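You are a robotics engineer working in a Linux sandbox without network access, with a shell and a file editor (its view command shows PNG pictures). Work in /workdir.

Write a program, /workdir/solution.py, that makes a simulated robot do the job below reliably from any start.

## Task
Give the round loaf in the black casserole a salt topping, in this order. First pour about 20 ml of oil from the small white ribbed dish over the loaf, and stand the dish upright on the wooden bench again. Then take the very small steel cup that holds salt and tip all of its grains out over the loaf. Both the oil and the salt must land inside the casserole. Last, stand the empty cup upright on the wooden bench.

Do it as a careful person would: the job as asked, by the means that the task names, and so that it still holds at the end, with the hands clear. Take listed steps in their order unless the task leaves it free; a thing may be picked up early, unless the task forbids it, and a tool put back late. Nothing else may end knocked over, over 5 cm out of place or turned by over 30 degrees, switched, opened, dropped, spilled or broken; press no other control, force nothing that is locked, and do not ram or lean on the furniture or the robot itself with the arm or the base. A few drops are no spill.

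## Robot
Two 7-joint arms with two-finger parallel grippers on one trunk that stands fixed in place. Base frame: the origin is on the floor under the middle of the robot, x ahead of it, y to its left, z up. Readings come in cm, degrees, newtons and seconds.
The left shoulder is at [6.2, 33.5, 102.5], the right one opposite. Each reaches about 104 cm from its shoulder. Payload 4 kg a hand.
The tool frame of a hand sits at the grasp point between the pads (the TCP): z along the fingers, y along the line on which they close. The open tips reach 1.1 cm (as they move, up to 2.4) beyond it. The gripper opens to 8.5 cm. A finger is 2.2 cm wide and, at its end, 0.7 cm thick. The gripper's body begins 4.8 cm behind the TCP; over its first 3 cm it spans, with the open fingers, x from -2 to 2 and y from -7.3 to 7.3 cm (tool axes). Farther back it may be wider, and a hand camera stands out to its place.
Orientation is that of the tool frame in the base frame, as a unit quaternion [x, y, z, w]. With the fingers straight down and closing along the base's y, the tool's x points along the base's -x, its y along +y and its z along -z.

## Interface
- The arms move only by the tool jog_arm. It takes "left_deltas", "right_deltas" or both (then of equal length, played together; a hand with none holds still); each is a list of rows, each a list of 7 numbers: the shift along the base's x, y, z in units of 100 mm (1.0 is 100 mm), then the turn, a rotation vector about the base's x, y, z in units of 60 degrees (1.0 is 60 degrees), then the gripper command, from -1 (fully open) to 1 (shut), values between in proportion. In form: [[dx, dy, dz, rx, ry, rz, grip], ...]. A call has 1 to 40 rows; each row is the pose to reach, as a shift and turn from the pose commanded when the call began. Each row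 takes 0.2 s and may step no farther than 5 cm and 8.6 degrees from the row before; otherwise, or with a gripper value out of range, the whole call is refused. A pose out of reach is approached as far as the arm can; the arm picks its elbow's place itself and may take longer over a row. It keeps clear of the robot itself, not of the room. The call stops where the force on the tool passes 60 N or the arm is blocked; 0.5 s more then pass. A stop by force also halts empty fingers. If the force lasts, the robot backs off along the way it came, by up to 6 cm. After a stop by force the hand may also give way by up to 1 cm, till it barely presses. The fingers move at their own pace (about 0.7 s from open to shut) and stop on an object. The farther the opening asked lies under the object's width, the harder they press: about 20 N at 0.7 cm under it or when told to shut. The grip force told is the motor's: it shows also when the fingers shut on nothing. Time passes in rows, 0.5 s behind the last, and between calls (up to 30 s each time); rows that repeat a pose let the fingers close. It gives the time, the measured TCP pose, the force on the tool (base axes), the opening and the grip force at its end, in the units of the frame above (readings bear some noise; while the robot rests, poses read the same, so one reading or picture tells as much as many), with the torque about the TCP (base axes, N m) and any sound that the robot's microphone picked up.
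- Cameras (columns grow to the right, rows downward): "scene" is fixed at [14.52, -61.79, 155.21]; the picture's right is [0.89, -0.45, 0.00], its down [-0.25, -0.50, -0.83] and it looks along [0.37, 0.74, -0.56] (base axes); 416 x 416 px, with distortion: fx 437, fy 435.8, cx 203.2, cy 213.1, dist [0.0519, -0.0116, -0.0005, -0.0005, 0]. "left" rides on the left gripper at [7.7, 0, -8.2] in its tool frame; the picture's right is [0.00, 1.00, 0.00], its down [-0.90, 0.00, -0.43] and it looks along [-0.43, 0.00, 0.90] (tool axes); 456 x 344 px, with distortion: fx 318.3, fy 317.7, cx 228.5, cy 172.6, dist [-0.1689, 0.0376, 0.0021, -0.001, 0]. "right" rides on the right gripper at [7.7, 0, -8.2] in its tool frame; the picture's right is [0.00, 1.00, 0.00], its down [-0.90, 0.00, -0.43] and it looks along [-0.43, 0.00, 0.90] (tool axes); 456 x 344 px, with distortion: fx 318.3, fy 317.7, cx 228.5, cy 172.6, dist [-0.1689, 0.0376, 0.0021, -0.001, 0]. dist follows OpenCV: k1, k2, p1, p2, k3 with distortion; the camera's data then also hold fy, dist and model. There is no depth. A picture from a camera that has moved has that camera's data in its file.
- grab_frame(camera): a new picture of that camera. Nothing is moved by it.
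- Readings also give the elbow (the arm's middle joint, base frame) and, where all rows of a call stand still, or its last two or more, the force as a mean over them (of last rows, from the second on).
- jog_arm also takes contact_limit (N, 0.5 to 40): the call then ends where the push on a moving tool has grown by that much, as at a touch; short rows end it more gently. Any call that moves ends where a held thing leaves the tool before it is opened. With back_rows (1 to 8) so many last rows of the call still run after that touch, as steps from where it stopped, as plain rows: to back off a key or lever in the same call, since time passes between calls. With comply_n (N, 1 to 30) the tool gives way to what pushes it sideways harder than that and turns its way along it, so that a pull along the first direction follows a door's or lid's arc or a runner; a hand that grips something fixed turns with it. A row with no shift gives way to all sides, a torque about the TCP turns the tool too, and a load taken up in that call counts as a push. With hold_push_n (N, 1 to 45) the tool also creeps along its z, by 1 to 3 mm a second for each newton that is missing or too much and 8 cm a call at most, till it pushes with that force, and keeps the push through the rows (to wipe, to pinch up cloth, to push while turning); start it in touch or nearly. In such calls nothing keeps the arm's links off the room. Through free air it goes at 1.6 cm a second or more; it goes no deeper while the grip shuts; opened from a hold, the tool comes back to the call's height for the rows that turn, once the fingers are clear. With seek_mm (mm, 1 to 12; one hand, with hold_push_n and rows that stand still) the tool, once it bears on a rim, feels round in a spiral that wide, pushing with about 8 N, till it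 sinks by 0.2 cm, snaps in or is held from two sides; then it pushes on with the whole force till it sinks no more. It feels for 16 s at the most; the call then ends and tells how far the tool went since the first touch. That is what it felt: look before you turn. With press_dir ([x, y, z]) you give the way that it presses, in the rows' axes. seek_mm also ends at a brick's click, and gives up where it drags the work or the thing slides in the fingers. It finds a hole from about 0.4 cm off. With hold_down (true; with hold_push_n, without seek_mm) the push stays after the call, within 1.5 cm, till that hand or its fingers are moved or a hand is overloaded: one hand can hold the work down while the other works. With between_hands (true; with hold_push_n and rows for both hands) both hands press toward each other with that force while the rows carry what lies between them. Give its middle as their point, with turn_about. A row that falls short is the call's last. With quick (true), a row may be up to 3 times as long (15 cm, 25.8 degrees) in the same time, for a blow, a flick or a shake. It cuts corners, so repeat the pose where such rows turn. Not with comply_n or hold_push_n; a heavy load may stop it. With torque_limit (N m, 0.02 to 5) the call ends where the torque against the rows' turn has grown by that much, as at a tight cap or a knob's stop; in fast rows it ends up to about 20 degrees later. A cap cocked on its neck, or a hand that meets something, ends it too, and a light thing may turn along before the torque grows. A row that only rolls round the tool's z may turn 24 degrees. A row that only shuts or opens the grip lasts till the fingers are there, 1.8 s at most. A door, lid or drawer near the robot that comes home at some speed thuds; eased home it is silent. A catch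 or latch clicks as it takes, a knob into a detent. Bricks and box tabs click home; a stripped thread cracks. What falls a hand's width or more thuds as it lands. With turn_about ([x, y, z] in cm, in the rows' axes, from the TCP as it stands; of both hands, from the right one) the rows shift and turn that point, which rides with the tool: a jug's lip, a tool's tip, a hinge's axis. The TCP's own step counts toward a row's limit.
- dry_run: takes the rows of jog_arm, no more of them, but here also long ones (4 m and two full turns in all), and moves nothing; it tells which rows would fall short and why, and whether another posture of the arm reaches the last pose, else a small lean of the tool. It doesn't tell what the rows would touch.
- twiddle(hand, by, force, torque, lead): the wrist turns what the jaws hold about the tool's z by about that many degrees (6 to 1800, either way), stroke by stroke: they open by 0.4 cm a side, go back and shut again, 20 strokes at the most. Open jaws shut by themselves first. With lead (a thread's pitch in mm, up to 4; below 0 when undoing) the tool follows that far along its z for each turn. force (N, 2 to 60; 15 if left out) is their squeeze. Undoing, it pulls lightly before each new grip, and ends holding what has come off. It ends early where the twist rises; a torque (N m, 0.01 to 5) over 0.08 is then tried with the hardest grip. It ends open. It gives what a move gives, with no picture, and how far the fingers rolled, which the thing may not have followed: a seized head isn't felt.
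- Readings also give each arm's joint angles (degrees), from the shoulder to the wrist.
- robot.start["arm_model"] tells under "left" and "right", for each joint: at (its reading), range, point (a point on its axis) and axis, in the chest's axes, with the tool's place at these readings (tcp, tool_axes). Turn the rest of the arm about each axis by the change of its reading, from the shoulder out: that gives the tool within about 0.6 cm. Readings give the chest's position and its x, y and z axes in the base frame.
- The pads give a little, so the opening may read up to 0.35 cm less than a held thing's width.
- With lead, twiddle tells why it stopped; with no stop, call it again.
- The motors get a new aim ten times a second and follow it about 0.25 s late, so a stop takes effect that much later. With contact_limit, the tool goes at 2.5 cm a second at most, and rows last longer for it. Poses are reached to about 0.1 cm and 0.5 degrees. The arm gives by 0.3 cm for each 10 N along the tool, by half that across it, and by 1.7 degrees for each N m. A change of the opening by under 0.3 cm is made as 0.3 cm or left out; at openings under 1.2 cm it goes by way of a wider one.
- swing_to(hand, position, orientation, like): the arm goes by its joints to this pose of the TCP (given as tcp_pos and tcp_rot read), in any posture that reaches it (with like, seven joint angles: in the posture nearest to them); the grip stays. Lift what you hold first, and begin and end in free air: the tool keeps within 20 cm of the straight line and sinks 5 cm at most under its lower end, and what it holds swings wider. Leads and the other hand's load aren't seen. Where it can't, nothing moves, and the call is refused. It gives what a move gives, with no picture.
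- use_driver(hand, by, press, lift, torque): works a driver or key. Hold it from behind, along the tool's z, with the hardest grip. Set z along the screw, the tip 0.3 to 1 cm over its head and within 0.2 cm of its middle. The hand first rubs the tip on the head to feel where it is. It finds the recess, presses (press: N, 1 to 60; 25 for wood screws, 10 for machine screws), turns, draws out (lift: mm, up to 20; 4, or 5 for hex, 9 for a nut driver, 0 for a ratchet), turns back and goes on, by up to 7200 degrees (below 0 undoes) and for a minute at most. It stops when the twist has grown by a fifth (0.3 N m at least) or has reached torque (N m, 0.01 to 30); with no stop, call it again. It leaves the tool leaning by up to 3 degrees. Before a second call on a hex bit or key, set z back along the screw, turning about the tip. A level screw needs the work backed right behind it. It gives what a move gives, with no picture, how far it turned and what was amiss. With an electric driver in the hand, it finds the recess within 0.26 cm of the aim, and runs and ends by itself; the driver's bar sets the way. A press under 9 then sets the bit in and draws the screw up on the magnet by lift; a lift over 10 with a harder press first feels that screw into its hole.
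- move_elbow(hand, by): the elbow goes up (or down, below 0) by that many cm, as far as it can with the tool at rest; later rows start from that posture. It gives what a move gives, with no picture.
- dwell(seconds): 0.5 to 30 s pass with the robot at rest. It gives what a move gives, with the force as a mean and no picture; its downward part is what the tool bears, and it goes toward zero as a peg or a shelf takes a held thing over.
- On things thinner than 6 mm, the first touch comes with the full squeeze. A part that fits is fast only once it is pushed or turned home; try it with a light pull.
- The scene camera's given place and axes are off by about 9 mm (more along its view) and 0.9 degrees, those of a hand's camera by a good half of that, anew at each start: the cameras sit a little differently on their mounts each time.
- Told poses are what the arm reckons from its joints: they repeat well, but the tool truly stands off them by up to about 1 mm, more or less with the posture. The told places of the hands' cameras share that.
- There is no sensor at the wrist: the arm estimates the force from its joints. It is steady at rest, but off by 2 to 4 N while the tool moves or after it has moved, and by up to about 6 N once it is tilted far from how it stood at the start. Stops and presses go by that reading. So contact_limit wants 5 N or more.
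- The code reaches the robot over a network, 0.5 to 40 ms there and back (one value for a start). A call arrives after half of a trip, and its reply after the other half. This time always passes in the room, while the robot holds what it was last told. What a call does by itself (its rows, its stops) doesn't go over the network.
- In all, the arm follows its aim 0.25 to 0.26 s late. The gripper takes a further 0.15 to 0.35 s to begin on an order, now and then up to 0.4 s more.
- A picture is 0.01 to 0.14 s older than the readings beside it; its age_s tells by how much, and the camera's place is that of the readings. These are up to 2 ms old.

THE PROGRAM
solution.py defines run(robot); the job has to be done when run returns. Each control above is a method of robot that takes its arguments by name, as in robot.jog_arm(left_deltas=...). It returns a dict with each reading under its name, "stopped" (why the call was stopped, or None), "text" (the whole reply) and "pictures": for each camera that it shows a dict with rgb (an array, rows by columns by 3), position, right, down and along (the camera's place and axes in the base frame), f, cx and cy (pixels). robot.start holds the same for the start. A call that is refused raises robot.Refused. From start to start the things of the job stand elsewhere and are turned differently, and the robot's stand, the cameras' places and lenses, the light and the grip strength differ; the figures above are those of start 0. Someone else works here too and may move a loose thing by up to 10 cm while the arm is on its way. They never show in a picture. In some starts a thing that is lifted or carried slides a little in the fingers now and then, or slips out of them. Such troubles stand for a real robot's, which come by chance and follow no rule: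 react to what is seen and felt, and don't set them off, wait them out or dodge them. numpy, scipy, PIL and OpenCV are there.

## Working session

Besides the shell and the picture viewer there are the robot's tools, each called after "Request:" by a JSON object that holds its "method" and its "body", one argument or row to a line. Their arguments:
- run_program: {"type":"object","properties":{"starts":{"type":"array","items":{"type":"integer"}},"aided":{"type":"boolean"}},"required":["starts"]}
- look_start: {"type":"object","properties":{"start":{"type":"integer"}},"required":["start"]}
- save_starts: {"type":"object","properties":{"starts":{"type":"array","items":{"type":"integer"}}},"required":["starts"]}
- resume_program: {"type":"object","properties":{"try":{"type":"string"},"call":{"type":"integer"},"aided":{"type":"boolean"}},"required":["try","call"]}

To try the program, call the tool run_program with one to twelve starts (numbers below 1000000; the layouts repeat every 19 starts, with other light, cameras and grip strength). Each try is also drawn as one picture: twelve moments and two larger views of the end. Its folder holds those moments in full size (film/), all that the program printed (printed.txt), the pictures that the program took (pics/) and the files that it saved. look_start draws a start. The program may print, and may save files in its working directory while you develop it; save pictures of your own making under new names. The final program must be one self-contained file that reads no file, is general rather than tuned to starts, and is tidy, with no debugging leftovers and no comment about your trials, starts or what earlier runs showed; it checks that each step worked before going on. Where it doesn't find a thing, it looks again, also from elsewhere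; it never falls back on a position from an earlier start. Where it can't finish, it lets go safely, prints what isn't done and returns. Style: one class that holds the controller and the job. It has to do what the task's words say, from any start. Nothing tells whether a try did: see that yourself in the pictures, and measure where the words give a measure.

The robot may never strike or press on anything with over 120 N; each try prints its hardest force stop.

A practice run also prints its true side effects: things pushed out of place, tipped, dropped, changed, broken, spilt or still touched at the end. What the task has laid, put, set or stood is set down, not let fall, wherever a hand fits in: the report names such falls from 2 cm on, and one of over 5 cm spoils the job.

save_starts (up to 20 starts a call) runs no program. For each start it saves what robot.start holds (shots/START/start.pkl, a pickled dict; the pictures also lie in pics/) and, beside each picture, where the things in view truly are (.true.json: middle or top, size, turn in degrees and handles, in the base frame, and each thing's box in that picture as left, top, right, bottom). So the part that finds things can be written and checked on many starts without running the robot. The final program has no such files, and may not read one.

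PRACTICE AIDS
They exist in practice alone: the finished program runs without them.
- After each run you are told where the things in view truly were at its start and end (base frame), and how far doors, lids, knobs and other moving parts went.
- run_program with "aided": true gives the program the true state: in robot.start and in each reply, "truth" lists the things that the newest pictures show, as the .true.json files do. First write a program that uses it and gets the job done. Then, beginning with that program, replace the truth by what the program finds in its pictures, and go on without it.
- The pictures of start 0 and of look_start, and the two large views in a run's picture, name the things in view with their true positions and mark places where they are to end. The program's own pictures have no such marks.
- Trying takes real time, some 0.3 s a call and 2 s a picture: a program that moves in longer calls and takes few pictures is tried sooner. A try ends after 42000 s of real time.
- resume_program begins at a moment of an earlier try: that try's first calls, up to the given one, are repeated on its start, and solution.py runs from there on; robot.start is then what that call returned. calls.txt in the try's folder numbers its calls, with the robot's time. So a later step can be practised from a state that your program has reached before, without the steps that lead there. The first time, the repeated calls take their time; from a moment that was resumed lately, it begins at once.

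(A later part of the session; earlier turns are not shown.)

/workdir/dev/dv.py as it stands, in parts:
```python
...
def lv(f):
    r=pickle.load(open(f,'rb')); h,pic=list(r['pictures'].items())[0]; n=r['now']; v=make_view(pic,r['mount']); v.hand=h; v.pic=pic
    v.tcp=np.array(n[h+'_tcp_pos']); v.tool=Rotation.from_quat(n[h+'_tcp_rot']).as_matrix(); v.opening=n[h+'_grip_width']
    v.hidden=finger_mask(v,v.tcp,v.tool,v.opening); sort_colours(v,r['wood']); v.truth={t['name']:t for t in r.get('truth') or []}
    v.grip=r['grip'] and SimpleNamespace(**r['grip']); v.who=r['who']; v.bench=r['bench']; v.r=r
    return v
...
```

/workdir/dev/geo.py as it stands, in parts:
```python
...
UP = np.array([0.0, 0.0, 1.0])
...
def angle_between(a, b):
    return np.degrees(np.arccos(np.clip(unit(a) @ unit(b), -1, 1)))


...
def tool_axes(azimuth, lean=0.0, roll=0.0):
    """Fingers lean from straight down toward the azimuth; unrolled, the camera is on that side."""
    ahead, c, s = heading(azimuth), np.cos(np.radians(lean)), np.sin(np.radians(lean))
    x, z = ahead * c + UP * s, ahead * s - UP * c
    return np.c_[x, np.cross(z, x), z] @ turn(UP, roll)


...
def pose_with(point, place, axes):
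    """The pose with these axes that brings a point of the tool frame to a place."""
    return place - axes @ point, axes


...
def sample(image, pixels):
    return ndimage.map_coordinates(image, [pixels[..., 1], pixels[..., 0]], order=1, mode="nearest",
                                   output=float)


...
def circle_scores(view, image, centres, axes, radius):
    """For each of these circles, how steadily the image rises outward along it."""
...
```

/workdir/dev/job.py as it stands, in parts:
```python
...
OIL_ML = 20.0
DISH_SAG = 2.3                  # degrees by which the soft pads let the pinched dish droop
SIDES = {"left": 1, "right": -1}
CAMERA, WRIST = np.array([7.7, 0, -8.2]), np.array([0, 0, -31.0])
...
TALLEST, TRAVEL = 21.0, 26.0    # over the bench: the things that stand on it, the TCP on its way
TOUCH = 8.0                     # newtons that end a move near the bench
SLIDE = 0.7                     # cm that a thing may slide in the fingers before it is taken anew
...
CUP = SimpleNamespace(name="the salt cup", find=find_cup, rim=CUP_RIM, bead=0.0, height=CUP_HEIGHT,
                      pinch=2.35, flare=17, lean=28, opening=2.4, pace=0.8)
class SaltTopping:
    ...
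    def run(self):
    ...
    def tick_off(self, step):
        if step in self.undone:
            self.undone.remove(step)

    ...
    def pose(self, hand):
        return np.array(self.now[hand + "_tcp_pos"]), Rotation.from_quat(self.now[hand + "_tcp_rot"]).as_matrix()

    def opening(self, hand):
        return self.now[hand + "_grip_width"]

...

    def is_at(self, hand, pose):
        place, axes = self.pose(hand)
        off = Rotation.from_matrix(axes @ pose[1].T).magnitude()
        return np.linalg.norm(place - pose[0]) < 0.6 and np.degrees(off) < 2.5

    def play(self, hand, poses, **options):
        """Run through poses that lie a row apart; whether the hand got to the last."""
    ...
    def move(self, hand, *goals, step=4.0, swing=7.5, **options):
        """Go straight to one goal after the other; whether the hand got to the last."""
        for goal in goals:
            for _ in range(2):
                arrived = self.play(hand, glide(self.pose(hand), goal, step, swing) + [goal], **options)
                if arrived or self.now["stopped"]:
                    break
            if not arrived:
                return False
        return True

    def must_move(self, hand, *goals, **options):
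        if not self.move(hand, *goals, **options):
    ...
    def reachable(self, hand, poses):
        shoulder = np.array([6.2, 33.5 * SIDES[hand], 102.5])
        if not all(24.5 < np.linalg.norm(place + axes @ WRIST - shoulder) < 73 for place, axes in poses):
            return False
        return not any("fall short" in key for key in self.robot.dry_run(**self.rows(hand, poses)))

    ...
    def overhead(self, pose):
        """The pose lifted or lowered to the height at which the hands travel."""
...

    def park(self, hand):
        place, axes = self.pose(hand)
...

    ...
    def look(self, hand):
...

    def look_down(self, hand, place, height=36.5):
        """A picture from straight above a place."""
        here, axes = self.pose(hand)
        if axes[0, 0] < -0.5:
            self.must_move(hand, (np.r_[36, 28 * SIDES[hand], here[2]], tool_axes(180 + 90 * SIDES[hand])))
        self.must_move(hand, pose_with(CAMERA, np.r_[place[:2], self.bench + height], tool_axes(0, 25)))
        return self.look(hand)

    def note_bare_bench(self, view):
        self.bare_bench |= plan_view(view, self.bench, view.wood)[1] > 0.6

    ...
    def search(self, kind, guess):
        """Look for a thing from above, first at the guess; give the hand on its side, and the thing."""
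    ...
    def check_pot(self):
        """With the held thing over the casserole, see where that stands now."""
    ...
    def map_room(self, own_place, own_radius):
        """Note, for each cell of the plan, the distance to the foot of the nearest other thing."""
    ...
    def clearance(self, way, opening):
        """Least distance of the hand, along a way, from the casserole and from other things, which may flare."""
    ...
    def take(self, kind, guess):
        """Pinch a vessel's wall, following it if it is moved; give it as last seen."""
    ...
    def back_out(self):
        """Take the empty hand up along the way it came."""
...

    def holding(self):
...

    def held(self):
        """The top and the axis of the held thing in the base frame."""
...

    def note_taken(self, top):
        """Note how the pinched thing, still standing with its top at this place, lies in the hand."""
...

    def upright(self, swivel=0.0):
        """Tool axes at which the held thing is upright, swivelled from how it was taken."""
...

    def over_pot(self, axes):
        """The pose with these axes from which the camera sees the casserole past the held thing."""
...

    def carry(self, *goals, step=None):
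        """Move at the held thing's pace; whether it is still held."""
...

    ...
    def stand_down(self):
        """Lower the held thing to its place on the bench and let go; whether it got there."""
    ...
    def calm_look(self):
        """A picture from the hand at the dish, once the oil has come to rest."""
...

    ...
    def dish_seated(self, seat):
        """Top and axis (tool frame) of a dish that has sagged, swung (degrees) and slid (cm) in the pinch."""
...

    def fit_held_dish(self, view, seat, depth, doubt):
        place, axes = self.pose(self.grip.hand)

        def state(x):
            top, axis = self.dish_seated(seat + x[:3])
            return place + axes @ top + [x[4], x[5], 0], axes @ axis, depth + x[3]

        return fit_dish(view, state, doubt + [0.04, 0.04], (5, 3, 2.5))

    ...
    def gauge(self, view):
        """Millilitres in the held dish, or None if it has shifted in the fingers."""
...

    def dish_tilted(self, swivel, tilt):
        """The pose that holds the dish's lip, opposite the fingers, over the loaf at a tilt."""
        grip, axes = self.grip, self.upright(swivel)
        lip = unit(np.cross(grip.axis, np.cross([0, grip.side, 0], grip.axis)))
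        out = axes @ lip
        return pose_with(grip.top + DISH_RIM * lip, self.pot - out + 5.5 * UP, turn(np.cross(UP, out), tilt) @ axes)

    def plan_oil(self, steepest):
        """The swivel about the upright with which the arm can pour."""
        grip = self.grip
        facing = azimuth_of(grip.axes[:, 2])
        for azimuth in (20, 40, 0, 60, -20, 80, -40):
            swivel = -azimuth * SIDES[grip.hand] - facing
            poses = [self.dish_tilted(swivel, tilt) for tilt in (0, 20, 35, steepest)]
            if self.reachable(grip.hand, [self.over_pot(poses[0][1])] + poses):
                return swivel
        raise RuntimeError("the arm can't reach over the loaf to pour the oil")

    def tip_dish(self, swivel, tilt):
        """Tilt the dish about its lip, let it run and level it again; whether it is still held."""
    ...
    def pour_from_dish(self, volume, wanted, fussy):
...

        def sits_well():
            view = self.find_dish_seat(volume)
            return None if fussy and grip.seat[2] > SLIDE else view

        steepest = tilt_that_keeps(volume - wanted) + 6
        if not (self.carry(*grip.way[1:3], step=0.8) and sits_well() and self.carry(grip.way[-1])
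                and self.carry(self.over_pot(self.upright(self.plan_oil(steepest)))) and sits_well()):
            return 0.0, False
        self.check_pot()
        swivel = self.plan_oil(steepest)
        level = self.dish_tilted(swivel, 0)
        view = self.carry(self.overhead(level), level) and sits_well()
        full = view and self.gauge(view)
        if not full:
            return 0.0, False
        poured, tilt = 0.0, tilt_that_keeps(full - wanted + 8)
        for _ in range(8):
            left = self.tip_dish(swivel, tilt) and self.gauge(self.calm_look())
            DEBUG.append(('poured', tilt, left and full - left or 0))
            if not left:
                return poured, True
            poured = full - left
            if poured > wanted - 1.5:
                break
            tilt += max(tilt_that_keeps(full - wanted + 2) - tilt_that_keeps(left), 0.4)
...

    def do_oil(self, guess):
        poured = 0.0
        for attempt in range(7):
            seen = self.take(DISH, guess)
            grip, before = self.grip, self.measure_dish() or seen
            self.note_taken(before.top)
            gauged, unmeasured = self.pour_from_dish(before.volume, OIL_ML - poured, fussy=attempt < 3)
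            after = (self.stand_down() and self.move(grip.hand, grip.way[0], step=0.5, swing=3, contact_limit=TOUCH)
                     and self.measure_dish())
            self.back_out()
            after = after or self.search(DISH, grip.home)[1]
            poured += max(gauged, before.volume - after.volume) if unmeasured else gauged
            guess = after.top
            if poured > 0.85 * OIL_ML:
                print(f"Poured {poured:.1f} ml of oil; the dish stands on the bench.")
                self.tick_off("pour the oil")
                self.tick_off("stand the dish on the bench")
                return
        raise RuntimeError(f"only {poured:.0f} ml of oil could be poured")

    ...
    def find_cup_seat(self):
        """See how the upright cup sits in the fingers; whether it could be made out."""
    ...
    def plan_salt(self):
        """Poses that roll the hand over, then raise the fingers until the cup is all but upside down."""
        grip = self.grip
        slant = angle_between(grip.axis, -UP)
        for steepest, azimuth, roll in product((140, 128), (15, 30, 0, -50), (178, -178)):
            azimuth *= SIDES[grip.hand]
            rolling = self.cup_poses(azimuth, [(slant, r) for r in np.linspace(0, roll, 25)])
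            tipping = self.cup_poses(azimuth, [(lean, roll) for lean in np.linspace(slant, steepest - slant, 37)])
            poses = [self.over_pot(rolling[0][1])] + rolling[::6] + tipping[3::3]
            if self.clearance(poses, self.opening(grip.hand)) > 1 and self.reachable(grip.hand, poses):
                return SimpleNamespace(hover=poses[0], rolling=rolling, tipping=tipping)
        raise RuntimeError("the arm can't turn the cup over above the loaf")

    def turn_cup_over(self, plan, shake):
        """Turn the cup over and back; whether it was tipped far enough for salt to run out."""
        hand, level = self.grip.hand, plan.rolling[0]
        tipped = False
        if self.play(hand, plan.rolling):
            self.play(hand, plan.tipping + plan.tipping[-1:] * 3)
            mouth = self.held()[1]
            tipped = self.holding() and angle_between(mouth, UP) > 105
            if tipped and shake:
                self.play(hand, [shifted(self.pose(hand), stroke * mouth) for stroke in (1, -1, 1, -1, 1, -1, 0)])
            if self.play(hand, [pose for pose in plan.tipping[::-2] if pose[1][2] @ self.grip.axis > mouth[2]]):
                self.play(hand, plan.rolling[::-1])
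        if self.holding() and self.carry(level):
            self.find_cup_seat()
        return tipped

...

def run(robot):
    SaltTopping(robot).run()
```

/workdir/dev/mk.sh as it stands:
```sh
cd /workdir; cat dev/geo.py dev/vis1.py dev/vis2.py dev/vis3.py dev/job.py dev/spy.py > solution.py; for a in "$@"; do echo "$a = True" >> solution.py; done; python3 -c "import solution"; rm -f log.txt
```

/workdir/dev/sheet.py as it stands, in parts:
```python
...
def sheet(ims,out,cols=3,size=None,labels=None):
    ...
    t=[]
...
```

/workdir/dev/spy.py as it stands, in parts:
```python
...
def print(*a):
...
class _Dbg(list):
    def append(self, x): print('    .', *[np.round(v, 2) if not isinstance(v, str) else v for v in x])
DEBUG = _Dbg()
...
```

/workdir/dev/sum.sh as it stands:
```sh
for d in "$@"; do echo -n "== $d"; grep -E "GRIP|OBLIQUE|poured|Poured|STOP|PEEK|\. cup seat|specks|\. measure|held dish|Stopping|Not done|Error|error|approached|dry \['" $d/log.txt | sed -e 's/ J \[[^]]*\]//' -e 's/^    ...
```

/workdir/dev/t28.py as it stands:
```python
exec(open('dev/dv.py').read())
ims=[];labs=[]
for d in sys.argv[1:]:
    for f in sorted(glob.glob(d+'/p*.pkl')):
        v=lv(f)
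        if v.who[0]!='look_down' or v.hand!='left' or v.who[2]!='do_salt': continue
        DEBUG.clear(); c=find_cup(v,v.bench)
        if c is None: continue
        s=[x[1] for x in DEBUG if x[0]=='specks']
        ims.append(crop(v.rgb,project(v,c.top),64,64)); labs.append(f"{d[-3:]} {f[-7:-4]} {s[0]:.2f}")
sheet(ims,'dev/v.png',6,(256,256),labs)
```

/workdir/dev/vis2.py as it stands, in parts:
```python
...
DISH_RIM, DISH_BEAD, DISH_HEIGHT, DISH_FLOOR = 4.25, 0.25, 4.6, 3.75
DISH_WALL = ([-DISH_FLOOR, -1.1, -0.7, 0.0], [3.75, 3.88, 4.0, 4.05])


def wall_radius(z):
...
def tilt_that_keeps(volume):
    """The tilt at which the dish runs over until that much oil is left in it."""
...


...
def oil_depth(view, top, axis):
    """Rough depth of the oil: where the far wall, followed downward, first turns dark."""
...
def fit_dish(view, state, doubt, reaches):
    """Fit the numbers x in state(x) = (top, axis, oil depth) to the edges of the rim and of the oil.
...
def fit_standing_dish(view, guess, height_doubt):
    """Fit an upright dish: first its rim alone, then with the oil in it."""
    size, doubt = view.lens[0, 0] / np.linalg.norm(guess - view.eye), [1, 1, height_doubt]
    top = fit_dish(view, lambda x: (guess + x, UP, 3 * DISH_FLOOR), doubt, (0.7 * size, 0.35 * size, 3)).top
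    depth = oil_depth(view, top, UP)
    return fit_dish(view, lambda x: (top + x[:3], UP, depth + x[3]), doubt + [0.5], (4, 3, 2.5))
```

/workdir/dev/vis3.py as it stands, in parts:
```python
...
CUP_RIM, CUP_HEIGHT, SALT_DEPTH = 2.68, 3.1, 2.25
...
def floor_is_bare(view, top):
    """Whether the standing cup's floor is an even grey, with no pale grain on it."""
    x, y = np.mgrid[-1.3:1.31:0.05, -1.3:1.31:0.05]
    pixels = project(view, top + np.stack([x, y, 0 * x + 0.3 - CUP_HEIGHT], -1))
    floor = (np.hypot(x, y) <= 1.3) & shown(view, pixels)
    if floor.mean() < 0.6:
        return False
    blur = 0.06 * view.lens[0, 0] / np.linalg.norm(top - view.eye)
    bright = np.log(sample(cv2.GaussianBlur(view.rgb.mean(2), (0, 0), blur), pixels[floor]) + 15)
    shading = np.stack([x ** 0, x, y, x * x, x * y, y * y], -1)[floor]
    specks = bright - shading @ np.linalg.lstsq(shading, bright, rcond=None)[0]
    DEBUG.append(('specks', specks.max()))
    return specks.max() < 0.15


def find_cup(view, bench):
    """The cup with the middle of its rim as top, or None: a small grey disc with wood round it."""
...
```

```bash
cd /workdir && cp dev/job.py dev/old/job_025.py && cp dev/vis2.py dev/old/vis2_025.py && cp dev/vis3.py dev/old/vis3_025.py && python3 - <<'EOF'
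import re
def sub(path, old, new):
    s=open(path).read(); assert s.count(old)==1,(path,old[:60],s.count(old)); open(path,'w').write(s.replace(old,new))
def between(path, a, b, new):
    s=open(path).read(); i=s.index(a); j=s.index(b,i); open(path,'w').write(s[:i]+new+s[j:])
J='dev/job.py'
# vision
sub(J,'''DISH_SAG = 2.3                  # degrees by which the soft pads let the pinched dish droop
''','')
sub('dev/vis2.py','''[3.75, 3.88, 4.0, 4.05])
''','''[3.75, 3.88, 4.0, 4.05])
DISH_SAG = 2.3                  # degrees by which the soft pads let the pinched dish droop
''')
open('dev/vis2.py','a').write('''

def fit_held_dish(view, lying, last_seat):
    """Fit a pinched dish whose top and axis are lying(seat); gives its seat (sag, swing, slide) and the fit."""
    seats = np.array(list(product([DISH_SAG], range(-24, 25, 2), np.arange(-0.1, 2.2, 0.1))))
    tops, axes = np.array([lying(seat) for seat in seats]).transpose(1, 0, 2)
    blue = view.rgb[..., 2].astype(np.float32)
    scores = circle_scores(view, -blue, tops - DISH_BEAD * axes, axes, DISH_RIM + DISH_BEAD)
    seat, depth = seats[(scores - np.abs(seats - last_seat) @ [0, 0.3, 3]).argmax()], NO_OIL

    def state(x):
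        top, axis = lying(seat + x[:3])
        return top + [x[4], x[5], 0], axis, depth + x[3]

    for swing, slide in ((3, 0.2), (1.5, 0.08), (1.5, 0.08)):
        dish = fit_dish(view, state, [0.2, swing, slide, 0.5, 0.04, 0.04], (5, 3, 2.5))
        seat = seat + dish.x[:3] * [0, 1, 1]
        depth = oil_depth(view, *lying(seat))
    return seat, dish
''')
sub('dev/vis2.py','3 * DISH_FLOOR)','NO_OIL)')
sub('dev/vis2.py','''DISH_SAG = 2.3  ''','''NO_OIL = 3 * DISH_FLOOR         # an oil depth at which only the rim is fitted
DISH_SAG = 2.3  ''')
sub('dev/vis3.py','''    blur = 0.06 * view.lens[0, 0] / np.linalg.norm(top - view.eye)
    bright = np.log(sample(cv2.GaussianBlur(view.rgb.mean(2), (0, 0), blur), pixels[floor]) + 15)
''','''    distance = np.linalg.norm(top - view.eye)
    smooth = cv2.GaussianBlur(view.rgb.mean(2), (0, 0), 0.06 * view.lens[0, 0] / distance)
    bright = np.log(sample(smooth, pixels[floor]) + 15)
''')
sub('dev/vis3.py',"('specks', specks.max())","('specks', specks.max(), 0.007 * distance)")
sub('dev/vis3.py','return specks.max() < 0.15','return specks.max() < 0.007 * distance      # from farther off, glints on the wall blur into the floor')
# moving
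sub(J,'''    def is_at(self, hand, pose):
        place, axes = self.pose(hand)
        off = Rotation.from_matrix(axes @ pose[1].T).magnitude()
        return np.linalg.norm(place - pose[0]) < 0.6 and np.degrees(off) < 2.5
''','''    def is_at(self, hand, pose, slack=1.0):
        place, axes = self.pose(hand)
        off = Rotation.from_matrix(axes @ pose[1].T).magnitude()
        return np.linalg.norm(place - pose[0]) < 0.6 * slack and np.degrees(off) < 2.5 * slack
''')
sub(J,'''        """Go straight to one goal after the other; whether the hand got to the last."""''','''        """Go straight to, or close by, one goal after the other; whether the hand got to the last."""''')
sub(J,'''            if not arrived:
                return False
        return True

    def must_move''','''            if self.now["stopped"] or not self.is_at(hand, goal, slack=4):
                return False
        return arrived

    def must_move''')
sub(J,'- shoulder) < 73 for','- shoulder) < 72 for')
between(J,'    def look_down(','    def note_bare_bench','''    def above(self, place, height):
        """The pose that has the camera look straight down on a place, from a height over the bench."""
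        return pose_with(CAMERA, np.r_[place[:2], self.bench + height], tool_axes(0, 25))

    def look_down(self, hand, place):
        """A picture from straight above a place, with the hand at the travel height."""
        here, axes = self.pose(hand)
        if axes[0, 0] < -0.5:
            self.must_move(hand, (np.r_[36, 28 * SIDES[hand], here[2]], tool_axes(180 + 90 * SIDES[hand])))
        self.must_move(hand, self.above(place, TRAVEL + 10.5))
        return self.look(hand)

''')
between(J,'    def fit_held_dish(','    def dish_tilted','''    def gauge(self):
        """See how the level dish sits in the fingers; gives the millilitres in it, or None."""
        grip = self.grip
        view, (place, axes) = self.calm_look(), self.pose(grip.hand)

        def lying(seat):
            top, axis = self.dish_seated(seat)
            return place + axes @ top, axes @ axis

        seat, dish = fit_held_dish(view, lying, grip.seat)
        DEBUG.append(('gauge', dish.rim_support, dish.oil_support, seat[1:], dish.volume))
        if dish.rim_support < 0.7:
            return None
        grip.seat = seat
        grip.top, grip.axis = self.dish_seated(seat)
        return dish.volume if dish.oil_support > 0.4 else None

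''')
sub(J,'[self.over_pot(poses[0][1])] + poses)','[self.over_pot(poses[0][1]), self.overhead(poses[0])] + poses)')
between(J,'''        def sits_well():
            view = self.find_dish_seat''','    def do_oil','''        def sits_well():
            return grip.seat[2] < SLIDE or not fussy

        steepest = tilt_that_keeps(volume - wanted) + 6
        if not (self.carry(*grip.way[1:3], step=0.8) and self.gauge() and sits_well() and self.carry(grip.way[-1])
                and self.carry(self.over_pot(self.upright(self.plan_oil(steepest)))) and self.gauge() and sits_well()):
            return 0.0, False
        self.check_pot()
        level = self.dish_tilted(self.plan_oil(steepest), 0)
        full = left = self.carry(self.overhead(level), level) and self.gauge()
        if not full:
            return 0.0, False
        tilt = tilt_that_keeps(full - 0.75 * wanted + 3)
        for _ in range(8):
            if full - left > wanted - 1.2 or not sits_well():
                break
            last, left = left, self.tip_dish(self.plan_oil(steepest), tilt) and self.gauge()
            DEBUG.append(('poured', tilt, left and full - left or 0))
            if not left or left > last + 3:
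                return full - last, True
            tilt += max(tilt_that_keeps(full - wanted + 1.5) - tilt_that_keeps(left), 0.4)
        return full - left, False

''')
sub(J,'if poured > 0.85 * OIL_ML:','if poured > 0.9 * OIL_ML:')
sub(J,'poses = [self.over_pot(rolling[0][1])] + rolling[::6]','poses = [self.over_pot(rolling[0][1]), self.overhead(rolling[0])] + rolling[::6]')
between(J,'    def turn_cup_over(','def run(robot)','''    def turn_cup_over(self, plan):
        """Tip the cup twice, since the finger may hold a grain back, and right it; whether it was tipped."""
        hand, tipped = self.grip.hand, False
        on_course = self.play(hand, plan.rolling)
        for stride in (1, 2):
            if on_course:
                self.play(hand, plan.tipping[::stride] + plan.tipping[-1:] * 3)
                mouth = self.held()[1]
                tipped = tipped or (self.holding() and angle_between(mouth, UP) > 105)
                back = [pose for pose in plan.tipping[::-2] if pose[1][2] @ self.grip.axis > mouth[2]]
                on_course = self.play(hand, back)
        if on_course:
            self.play(hand, plan.rolling[::-1])
        if self.holding() and self.carry(plan.rolling[0]):
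            self.find_cup_seat()
        return tipped

    def tip_out_cup(self, fussy):
        """Lift the cup and tip it out over the loaf, unless it has to be taken anew; whether it was tipped."""
        grip = self.grip

        def sits_well(limit):
            return (self.find_cup_seat() and np.linalg.norm(grip.top - grip.taken[0]) < limit) or not fussy

        if not (self.carry(*grip.way[1:3], step=0.8) and sits_well(SLIDE) and self.carry(grip.way[-1])
                and self.carry(self.plan_salt().hover) and sits_well(1.5 * SLIDE)):
            return False
        self.check_pot()
        plan = self.plan_salt()
        return self.carry(self.overhead(plan.rolling[0]), plan.rolling[0]) and self.turn_cup_over(plan)

    def is_empty(self, hand, cup):
        """Look into the standing cup from as close as there is room for."""
        self.map_room(cup.top, CUP_RIM)
        high = self.pose(hand)
        for height in (23, 27, 31):
            low = self.above(cup.top, height)
            if self.clearance([high, low], self.opening(hand)) > 1.5 and self.reachable(hand, [low]):
                self.move(hand, low, step=2.0, contact_limit=TOUCH)
                cup = find_cup(self.look(hand), self.bench) or cup
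                self.move(hand, high)
                break
        return cup.empty

    def do_salt(self, guess):
        tippings = 0
        for attempt in range(6):
            seen = self.take(CUP, guess)
            grip = self.grip
            self.note_taken((find_cup(self.look(grip.hand), self.bench) or seen).top)
            tippings += self.tip_out_cup(fussy=attempt < 3)
            self.stand_down()
            self.back_out()
            hand, cup = self.search(CUP, grip.home)
            guess = cup.top
            if tippings and self.is_empty(hand, cup):
                print("The salt is tipped out; the empty cup stands on the bench.")
                self.tick_off("tip out the salt")
                self.tick_off("stand the cup on the bench")
                self.park(hand)
                return
            if tippings == 3:
                break
        raise RuntimeError("the cup stands on the bench, but it doesn't look empty")


''')
EOF
sed -i 's/held dish|Stopping/\\. gauge|Stopping/' dev/sum.sh; sh dev/mk.sh OBLIQUE
```

```text
(no output)
```

Request:
{"method": "run_program", "body": {
  "starts": [101,102,103,104,105,110]
}}

```text
start 101: the program ran to its end; ended at 292 s after 163 calls; force stops 0; side effects: none; picture: runs/029_start101/film.png
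truly, at the start (base frame, cm): oil dish middle [53.7, -16.2, 89.3], turned 116.0 degrees; casserole middle [52.0, 7.0, 92.6], turned 0.0 degrees; steel measuring cup middle [42.7, 31.0, 88.5], turned -137.0 degrees; jar lid middle [45.4, 42.0, 102.7], turned -90.0 degrees; cream mug middle [56.0, 40.4, 102.5], turned 100.0 degrees; sourdough loaf middle [51.9, 7.0, 91.0]; process poster board middle [74.7, 0.6, 123.0], turned -90.0 degrees; wide starter jar middle [45.4, 42.0, 95.2], turned -90.0 degrees; small ribbed bowl lid middle [58.6, 36.9, 96.9], turned -90.0 degrees; recipe sign middle [71.6, -32.7, 104.0], turned -90.0 degrees
truly, at the end (base frame, cm): oil dish middle [54.9, -16.4, 89.3], turned 112.0 degrees; casserole middle [52.0, 7.0, 92.6], turned 0.0 degrees; timber bench top [58.0, -55.0, 87.0], turned -90.0 degrees; steel measuring cup middle [42.4, 30.7, 88.5], turned -143.0 degrees; jar lid middle [45.4, 42.0, 102.7], turned -90.0 degrees; cream mug middle [56.0, 40.4, 102.5], turned 100.0 degrees; wide starter jar middle [45.4, 42.0, 95.2], turned -90.0 degrees; salt jar lid middle [51.7, -47.0, 94.7], turned -90.0 degrees; small ribbed bowl lid middle [58.6, 36.9, 96.9], turned -90.0 degrees; salt jar middle [51.7, -47.0, 91.1], turned -90.0 degrees; small ribbed bowl middle [58.6, 36.9, 92.2], turned -90.0 degrees; recipe sign middle [71.6, -32.7, 104.0], turned -90.0 degrees; flour tub lid middle [52.6, -74.2, 104.7], turned -95.0 degrees
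OBLIQUE []
Poured 19.8 ml of oil; the dish stands on the bench.
OBLIQUE [55.1]
The salt is tipped out; the empty cup stands on the bench.
Done.

start 102: the program ran to its end; ended at 256 s after 140 calls; force stops 0; side effects: none; picture: runs/029_start102/film.png
truly, at the start (base frame, cm): oil dish middle [66.5, -24.2, 89.3], turned 135.0 degrees; casserole middle [62.0, 12.0, 92.6], turned 0.0 degrees; timber bench top [68.0, -50.0, 87.0], turned -90.0 degrees; steel measuring cup middle [55.7, 31.8, 88.5], turned 111.0 degrees; jar lid middle [55.4, 47.0, 102.7], turned -90.0 degrees; sourdough loaf middle [61.9, 12.0, 91.0]
truly, at the end (base frame, cm): oil dish middle [66.4, -24.1, 89.3], turned 132.0 degrees; casserole middle [62.0, 12.0, 92.6], turned 0.0 degrees; timber bench top [68.0, -50.0, 87.0], turned -90.0 degrees; steel measuring cup middle [55.6, 31.6, 88.5], turned 100.0 degrees; jar lid middle [55.4, 47.0, 102.7], turned -90.0 degrees; wide starter jar middle [55.4, 47.0, 95.2], turned -90.0 degrees; small sieve middle [55.7, -66.6, 106.5], turned -149.0 degrees; cream mug middle [66.0, 45.4, 102.5], turned 100.0 degrees; salt jar lid middle [61.7, -42.0, 94.7], turned -90.0 degrees; salt jar middle [61.7, -42.0, 91.1], turned -90.0 degrees; small ribbed bowl lid middle [68.6, 41.9, 96.9], turned -90.0 degrees; flour tub lid middle [62.6, -69.2, 104.7], turned -95.0 degrees; red box lid middle [67.5, -66.9, 109.5], turned -95.0 degrees
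truly, parts that move: thermometer box flap turns from 0 (shut) to 170 (open) degrees: -0 at the start, -0 to -0 on the way, -0 at the end
OBLIQUE [59.0, 58.5]
Poured 19.2 ml of oil; the dish stands on the bench.
OBLIQUE [40.9, 39.6]
The salt is tipped out; the empty cup stands on the bench.
Done.

start 103: the program ran to its end; ended at 354 s after 194 calls; force stops 0; side effects: none; picture: runs/029_start103/film.png
truly, at the start (base frame, cm): oil dish middle [47.8, -18.9, 89.3], turned -61.0 degrees; casserole middle [57.0, 7.0, 92.6], turned 0.0 degrees; timber bench top [63.0, -55.0, 87.0], turned -90.0 degrees; steel measuring cup middle [43.2, 30.5, 88.5], turned 85.0 degrees; jar lid middle [50.4, 42.0, 102.7], turned -90.0 degrees; sourdough loaf middle [56.9, 7.0, 91.0]; cream mug middle [61.0, 40.4, 102.5], turned 100.0 degrees; wide starter jar middle [50.4, 42.0, 95.2], turned -90.0 degrees; process poster board middle [79.7, 0.6, 123.0], turned -90.0 degrees
truly, at the end (base frame, cm): oil dish middle [47.9, -19.0, 89.3], turned -63.0 degrees; casserole middle [57.0, 7.0, 92.6], turned 0.0 degrees; timber bench top [63.0, -55.0, 87.0], turned -90.0 degrees; steel measuring cup middle [43.3, 30.0, 88.5], turned 84.0 degrees; jar lid middle [50.4, 42.0, 102.7], turned -90.0 degrees; wide starter jar middle [50.4, 42.0, 95.2], turned -90.0 degrees; cream mug middle [61.0, 40.4, 102.5], turned 100.0 degrees; salt jar lid middle [56.7, -47.0, 94.7], turned -90.0 degrees; small sieve middle [50.7, -71.6, 106.5], turned -149.0 degrees; small ribbed bowl lid middle [63.6, 36.9, 96.9], turned -90.0 degrees; salt jar middle [56.7, -47.0, 91.1], turned -90.0 degrees; red box lid middle [62.5, -71.9, 109.5], turned -95.0 degrees;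 small ribbed bowl middle [63.6, 36.9, 92.2], turned -90.0 degrees; flour tub lid middle [57.6, -74.2, 104.7], turned -95.0 degrees
OBLIQUE [61.7, 62.2]
Poured 20.4 ml of oil; the dish stands on the bench.
OBLIQUE [40.9]
The salt is tipped out; the empty cup stands on the bench.
Done.

start 104: the program ran to its end; ended at 275 s after 155 calls; force stops 0; side effects: none; picture: runs/029_start104/film.png
truly, at the start (base frame, cm): oil dish middle [46.9, -30.5, 89.3], turned -110.0 degrees; casserole middle [57.0, 7.0, 92.6], turned 0.0 degrees; steel measuring cup middle [46.4, 26.0, 88.5], turned -11.0 degrees; jar lid middle [50.4, 42.0, 102.7], turned -90.0 degrees; sourdough loaf middle [56.9, 7.0, 91.0]; cream mug middle [61.0, 40.4, 102.5], turned 100.0 degrees; wide starter jar middle [50.4, 42.0, 95.2], turned -90.0 degrees; small ribbed bowl lid middle [63.6, 36.9, 96.9], turned -90.0 degrees; process poster board middle [79.7, 0.6, 123.0], turned -90.0 degrees
truly, at the end (base frame, cm): oil dish middle [47.0, -30.6, 89.3], turned -113.0 degrees; casserole middle [57.0, 7.0, 92.6], turned 0.0 degrees; steel measuring cup middle [46.3, 25.4, 88.5], turned -14.0 degrees; jar lid middle [50.4, 42.0, 102.7], turned -90.0 degrees; wide starter jar middle [50.4, 42.0, 95.2], turned -90.0 degrees; cream mug middle [61.0, 40.4, 102.5], turned 100.0 degrees; salt jar lid middle [56.7, -47.0, 94.7], turned -90.0 degrees; small ribbed bowl lid middle [63.6, 36.9, 96.9], turned -90.0 degrees; salt jar middle [56.7, -47.0, 91.1], turned -90.0 degrees; small ribbed bowl middle [63.6, 36.9, 92.2], turned -90.0 degrees; flour tub lid middle [57.6, -74.2, 104.7], turned -95.0 degrees
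OBLIQUE [57.1, 57.5]
Poured 19.3 ml of oil; the dish stands on the bench.
OBLIQUE [38.7, 37.7]
The salt is tipped out; the empty cup stands on the bench.
Done.

start 105: the program ran to its end; ended at 273 s after 151 calls; force stops 0; side effects: none; picture: runs/029_start105/film.png
truly, at the start (base frame, cm): oil dish middle [42.7, -10.2, 89.3], turned 78.0 degrees; casserole middle [52.0, 12.0, 92.6], turned 0.0 degrees; steel measuring cup middle [38.6, 30.7, 88.5], turned -95.0 degrees; jar lid middle [45.4, 47.0, 102.7], turned -90.0 degrees; process poster board middle [74.7, 5.6, 123.0], turned -90.0 degrees; sourdough loaf middle [51.9, 12.0, 91.0]; cream mug middle [56.0, 45.4, 102.5], turned 100.0 degrees; wide starter jar middle [45.4, 47.0, 95.2], turned -90.0 degrees; recipe sign middle [71.6, -27.7, 104.0], turned -90.0 degrees; small ribbed bowl lid middle [58.6, 41.9, 96.9], turned -90.0 degrees
truly, at the end (base frame, cm): oil dish middle [43.2, -10.1, 89.3], turned 71.0 degrees; casserole middle [52.0, 12.0, 92.6], turned 0.0 degrees; timber bench top [58.0, -50.0, 87.0], turned -90.0 degrees; steel measuring cup middle [37.3, 32.1, 88.5], turned -89.0 degrees; jar lid middle [45.4, 47.0, 102.7], turned -90.0 degrees; small sieve middle [45.7, -66.6, 106.5], turned -149.0 degrees; wide starter jar middle [45.4, 47.0, 95.2], turned -90.0 degrees; salt jar lid middle [51.7, -42.0, 94.7], turned -90.0 degrees; salt jar middle [51.7, -42.0, 91.1], turned -90.0 degrees; flour tub lid middle [52.6, -69.2, 104.7], turned -95.0 degrees; recipe sign middle [71.6, -27.7, 104.0], turned -90.0 degrees; flour tub middle [52.6, -69.2, 95.9], turned -95.0 degrees
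OBLIQUE [80.0, 79.5]
Poured 20.7 ml of oil; the dish stands on the bench.
OBLIQUE [58.1, 57.3]
The salt is tipped out; the empty cup stands on the bench.
Done.

start 110: the program ran to its end; ended at 269 s after 145 calls; force stops 0; side effects: none; picture: runs/029_start110/film.png
truly, at the start (base frame, cm): oil dish middle [47.7, -20.2, 89.3], turned -180.0 degrees; casserole middle [57.0, 7.0, 92.6], turned 0.0 degrees; steel measuring cup middle [42.2, 26.5, 88.5], turned -4.0 degrees; jar lid middle [50.4, 42.0, 102.7], turned -90.0 degrees; sourdough loaf middle [56.9, 7.0, 91.0]; cream mug middle [61.0, 40.4, 102.5], turned 100.0 degrees; wide starter jar middle [50.4, 42.0, 95.2], turned -90.0 degrees
truly, at the end (base frame, cm): oil dish middle [47.7, -20.2, 89.3], turned 180.0 degrees; casserole middle [57.0, 7.0, 92.6], turned 0.0 degrees; steel measuring cup middle [42.2, 26.0, 88.5], turned -5.0 degrees; jar lid middle [50.4, 42.0, 102.7], turned -90.0 degrees; wide starter jar middle [50.4, 42.0, 95.2], turned -90.0 degrees; cream mug middle [61.0, 40.4, 102.5], turned 100.0 degrees; salt jar lid middle [56.7, -47.0, 94.7], turned -90.0 degrees; small ribbed bowl lid middle [63.6, 36.9, 96.9], turned -90.0 degrees; salt jar middle [56.7, -47.0, 91.1], turned -90.0 degrees; small ribbed bowl middle [63.6, 36.9, 92.2], turned -90.0 degrees; flour tub lid middle [57.6, -74.2, 104.7], turned -95.0 degrees
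OBLIQUE [73.8, 71.7]
Poured 21.1 ml of oil; the dish stands on the bench.
OBLIQUE [52.9, 50.1]
The salt is tipped out; the empty cup stands on the bench.
Done.
```

```bash
cd /workdir && sh dev/sum.sh runs/029_*; sed -i "s/if v.who\[0\]!='look_down' or v.hand!='left' or v.who\[2\]!='do_salt': continue/if v.who[0]!='is_empty': continue/; s/project(v,c.top),64,64/project(v,c.top),110,110/" dev/t28.py; python3 dev/t28.py runs/029_*
```

```text
== runs/029_start101specks 0.39 0.34; OBLIQUE []; 
oil dish [ 53.76 -16.2 91.66] 74.4 az 15 side -1 room 2.78 w 0.72 force 35.8; measure 0.96 0.75 73.2; gauge 0.98 0.86 [-3.96 0.49] 72.96; gauge 0.84 0.95 [-9.32 0.76] 72.72; measure 0.94 0.87 76.61; 
oil dish [ 54.24 -16.26 91.65] 74.3 az 15 side -1 room 2.55 w 0.75 force 35.7; measure 0.98 0.84 74.31; gauge 0.96 0.88 [-1.67 -0.1 ] 73.69; gauge 0.98 0.9 [-5.14 -0.01] 73.98; gauge 1.0 0.9 [-7.95 0.15] 74.61; gauge 1.0 0.92 [-8.41 0.18] 58.84; poured 33.75 15.77; gauge 1.0 0.92 [-10.65 0.17] 54.82; poured 34.8 19.79; measure 0.94 0.9 54.18; Poured 19.8 ml of oil; the dish stands on the bench.; OBLIQUE [55.1]; specks 0.47 0.24; 
salt cup [42.81 30.97 89.91] 0 az -24 side -1 room 3.09 w 0.81 force 36.1; cup seat 1.0 0.2 2.93; cup seat 1.0 0.58 7.55; cup seat 0.82 0.7 6.49; cup seat 1.0 0.44 9.59; specks 0.19 0.24; specks 0.06 0.14; 
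== runs/029_start102specks 0.61 0.37; OBLIQUE [59.0, 58.5]; 
oil dish [ 66.57 -24.12 91.58] 58.2 az 15 side 1 room 6.46 w 0.76 force 28.8; measure 0.98 0.98 58.21; gauge 1.0 0.98 [-0.29 -0.07] 58.23; gauge 0.95 0.93 [-0.41 -0.05] 58.48; gauge 1.0 0.96 [-0.39 0.01] 58.72; gauge 1.0 0.96 [-0.27 -0. ] 41.88; poured 40.25 16.84; gauge 1.0 0.96 [ 0.17 -0.03] 39.5; poured 41.14 19.23; measure 0.91 1.0 39.9; Poured 19.2 ml of oil; the dish stands on the bench.; OBLIQUE [40.9, 39.6]; specks 0.62 0.23; 
salt cup [55.83 31.81 89.95] 0 az -39 side -1 room 3.15 w 0.84 force 28.8; cup seat 1.0 0.14 2.72; cup seat 0.97 0.56 8.85; cup seat 0.96 0.61 16.5; cup seat 1.0 0.63 18.26; specks 0.06 0.23; specks 0.06 0.14; 
== runs/029_start103specks 0.25 0.35; OBLIQUE [61.7, 62.2]; 
oil dish [ 47.87 -18.97 91.63] 61.4 az 15 side -1 room 13.71 w 0.7 force 31.7; measure 0.89 0.74 61.43; gauge 1.0 0.8 [-1.5 -0.15] 62.08; gauge 0.97 0.84 [-1.23 -0.13] 61.72; gauge 1.0 0.8 [-1.39 -0.1 ] 61.61; gauge 1.0 0.74 [-4.24 -0.05] 47.81; poured 38.91 13.8; gauge 1.0 0.82 [-4.59 0. ] 43.06; poured 41.22 18.55; gauge 1.0 0.79 [-4.38 -0.02] 41.16; poured 41.62 20.45; measure 1.0 0.71 38.6; Poured 20.4 ml of oil; the dish stands on the bench.; OBLIQUE [40.9]; specks 0.46 0.23; 
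salt cup [43.26 30.52 89.79] 0 az -24 side -1 room 6.68 w 0.8 force 31.9; cup seat 1.0 0.23 2.95; cup seat 0.98 0.35 5.95; cup seat 0.91 0.53 11.1; cup seat 0.94 0.39 13.6; specks 0.6 0.23; specks 0.36 0.13; specks 0.3 0.23; 
salt cup [43.32 30.22 89.8 ] 0 az -24 side -1 room 7.06 w 0.83 force 31.8; cup seat 1.0 0.29 2.91; cup seat 0.99 0.43 8.06; cup seat 0.84 0.62 10.88; cup seat 1.0 0.38 12.3; specks 0.03 0.23; specks 0.04 0.13; 
== runs/029_start104specks 0.4 0.33; OBLIQUE [57.1, 57.5]; 
oil dish [ 47.1 -30.49 91.56] 56.1 az 15 side -1 room 4.26 w 0.79 force 21.9; measure 1.0 0.63 58.0; gauge 0.98 0.7 [-3.19 0.23] 59.37; gauge 0.98 0.82 [-2.71 0.3 ] 58.48; gauge 1.0 0.86 [-2.78 0.33] 58.39; gauge 1.0 0.91 [-2.91 0.29] 40.89; poured 40.41 17.5; gauge 1.0 1.0 [-7.55 0.34] 39.13; poured 40.96 19.26; measure 0.98 0.67 38.27; Poured 19.3 ml of oil; the dish stands on the bench.; OBLIQUE [38.7, 37.7]; specks 0.48 0.24; specks 0.21 0.14; specks 0.47 0.25; specks 0.48 0.24; 
salt cup [46.49 25.97 89.9 ] 0 az -24 side -1 room 3.12 w 0.77 force 21.8; cup seat 1.0 0.25 2.88; cup seat 1.0 0.59 6.9; cup seat 0.69 0.47 11.71; cup seat 0.97 0.86 17.42; specks 0.07 0.24; specks 0.04 0.14; 
== runs/029_start105specks 0.6 0.33; OBLIQUE [80.0, 79.5]; 
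oil dish [ 42.81 -10.14 91.6 ] 80.6 az 15 side -1 room 11.11 w 0.77 force 42.7; measure 0.94 0.76 79.48; gauge 0.97 0.85 [-0.32 -0.08] 80.53; gauge 0.94 0.85 [ 0.06 -0.07] 80.46; gauge 1.0 0.78 [-0.08 -0.07] 80.23; gauge 1.0 0.84 [-2.34 0.05] 65.37; poured 31.86 14.86; gauge 1.0 0.85 [-2.26 0.09] 62.12; poured 33.12 18.11; gauge 1.0 0.89 [-2.43 0.08] 61.54; poured 33.52 18.69; gauge 1.0 0.87 [-2.75 0.07] 59.49; poured 33.92 20.74; 74 t=134.7 r n=12 [43.31, -14.38, 92.96] w 0.65 STOP stopped in row 11 (right hand): the force on the tool changed by as; measure 0.94 0.78 56.17; Poured 20.7 ml of oil; the dish stands on the bench.; OBLIQUE [58.1, 57.3]; specks 0.67 0.24; 
salt cup [38.63 30.84 89.91] 0 az 84 side 1 room 5.51 w 0.8 force 42.3; cup seat 1.0 0.13 1.3; cup seat 0.97 0.5 5.48; cup seat 0.71 0.6 7.1; cup seat 1.0 2.65 18.28; specks 0.05 0.24; specks 0.05 0.14; 
== runs/029_start110specks 0.34 0.34; OBLIQUE [73.8, 71.7]; 
oil dish [ 47.85 -20.16 91.63] 73.2 az 15 side -1 room 12.27 w 0.76 force 37.9; measure 0.98 0.7 73.17; gauge 0.98 0.75 [ 1.05 -0.12] 72.99; gauge 0.96 0.93 [ 1.25 -0.11] 71.77; gauge 1.0 0.8 [ 0.71 -0.12] 71.65; gauge 1.0 0.78 [ 1.11 -0.13] 55.77; poured 34.82 15.89; gauge 1.0 0.78 [ 1.19 -0.09] 52.86; poured 35.89 18.79; gauge 1.0 0.8 [ 1.28 -0.08] 50.53; poured 36.29 21.12; measure 1.0 0.74 53.2; Poured 21.1 ml of oil; the dish stands on the bench.; OBLIQUE [52.9, 50.1]; specks 0.35 0.23; 
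salt cup [42.31 26.53 89.87] 0 az -24 side -1 room 5.09 w 0.84 force 37.7; cup seat 1.0 0.35 3.17; cup seat 0.98 0.51 7.26; cup seat 0.84 0.58 3.5; cup seat 1.0 0.44 4.47; specks 0.21 0.23; specks 0.03 0.14; 
```

View /workdir/dev/v.png

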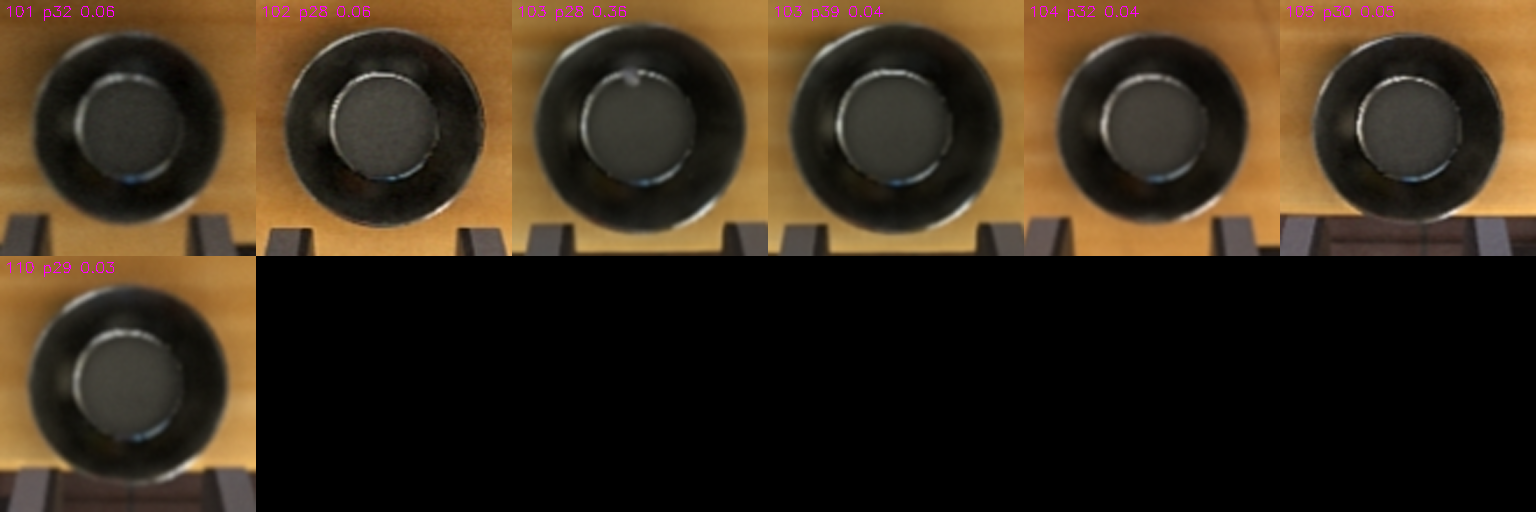

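```bash
cd /workdir && tail -48 runs/029_start105/log.txt | cut -c1-200 | head -36; cat > dev/t34.py <<'EOF'
exec(open('dev/dv.py').read())
ims=[];labs=[]
for f in sys.argv[1:]:
    v=lv(f); ims.append(v.rgb[:,:,::-1]); labs.append(f"{f[-11:-4]} {v.who[0]} {v.who[1]} w{v.opening}")
sheet(ims,'dev/v.png',3,(456,344),labs)
EOF
python3 dev/t34.py runs/029_start105/p2[5789].pkl runs/029_start103/p2[56].pkl
```

```text
    . cup seat 1.0 0.13 1.3
115 t=200.7 l n=8 [34.27, 31.28, 113.21] w 0.8 J [   8  -14  -23  110   27   76 -114   -4   35  143]    
116 dry []
117 t=203.4 l n=11 [47.79, 11.1, 113.16] w 0.8 J [  17   10  -33   89   35   71 -104   13   31  144]    
118 PIC p25 ['find_cup_seat', 'sits_well', 'tip_out_cup']
    . cup seat 0.97 0.5 5.48
119 PIC p26 ['check_pot', 'tip_out_cup', 'do_salt']
    . pot 0.72 0.85
120 dry []
121 t=204.6 l n=3 [51.28, 14.23, 113.14] w 0.8 J [ 11  12 -32  86  32  70 -88  14  32 144]    
122 t=206.1 l n=5 [51.32, 14.21, 104.91] w 0.8 J [ 13  15 -29  98  38  57 -98  16  31 143]    
123 t=211.6 l n=25 [53.76, 10.64, 105.7] w 0.77 J [ -1  28 -60  90  55  72  68  25  34 140]    
124 t=220.1 l n=40 [51.95, 10.16, 114.9] w 0.65 J [ 55  41  -6 125 112 110 -11  22  11 134]    
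125 t=224.2 l n=18 [53.71, 10.66, 105.79] w 0.65 J [ 21  19 -23  90  37  61  81  19  29 142]    
126 t=229.1 l n=22 [51.94, 10.14, 114.82] w 0.65 J [ 63  41   5 125 110 104 -14  19   9 134]    
127 t=233.4 l n=18 [53.69, 10.63, 105.69] w 0.59 J [ 27  18 -15  90  34  59  84  18  28 142]    
128 t=238.9 l n=25 [51.39, 14.24, 104.98] w 0.59 J [ 46  12  12  99  24  52 -86  13  27 144]    
129 t=239.8 l n=2 [51.25, 14.22, 104.87] w 0.59 J [ 46  12  12 100  24  52 -86  13  27 144]    
130 PIC p27 ['find_cup_seat', 'turn_cup_over', 'tip_out_cup']
    . cup seat 0.71 0.6 7.1
131 dry []
132 t=241.4 l n=5 [51.23, 14.24, 113.2] w 0.59 J [ 45   9  11  87  21  65 -80  11  28 144]    
133 t=244.1 l n=11 [34.1, 31.48, 113.19] w 0.59 J [  46  -15   12  108   28   82 -117   -1   41  143]    
134 t=245.8 l n=6 [34.05, 31.4, 102.86] w 0.59 J [  44  -11   11  125   31   62 -126    1   39  144]    
135 t=247.1 l n=4 [34.05, 31.4, 96.97] w 0.56 J [  42   -5   11  134   34   49 -133    4   36  144]    
136 t=250.0 l n=12 [35.23, 31.22, 93.12] w 0.56 J [  40    1   12  137   39   40 -138    7   33  144]    
137 PIC p28 ['find_cup_seat', 'stand_down', 'do_salt']
    . cup seat 1.0 2.65 18.28
138 dry []
139 t=251.8 l n=6 [35.13, 31.52, 93.21] w 0.56 J [  33   -2   19  135   19   35 -109    5   34  145]    
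140 t=253.3 l n=3 [35.13, 31.51, 93.21] w 2.4 J [  33   -2   19  135   19   35 -109    5   34  145]    
141 t=254.8 l n=5 [34.31, 31.32, 96.29] w 2.4 J [  43   -1    4  136   43   51 -148    6   34  144]    
142 t=256.3 l n=5 [34.24, 31.21, 102.24] w 2.4 J [  43   -7    3  128   37   63 -137    2   37  144]    
143 t=258.6 l n=9 [34.36, 31.34, 113.2] w 2.4 J [  42  -13    2  110   33   81 -123   -1   40  143]    
144 t=262.1 l n=15 [35.05, 30.88, 112.93] w 2.4 J [ 67 -30  29 113  30  74 -43  -1  52 139]    
145 PIC p29 ['look_down', 'search', 'do_salt']
```

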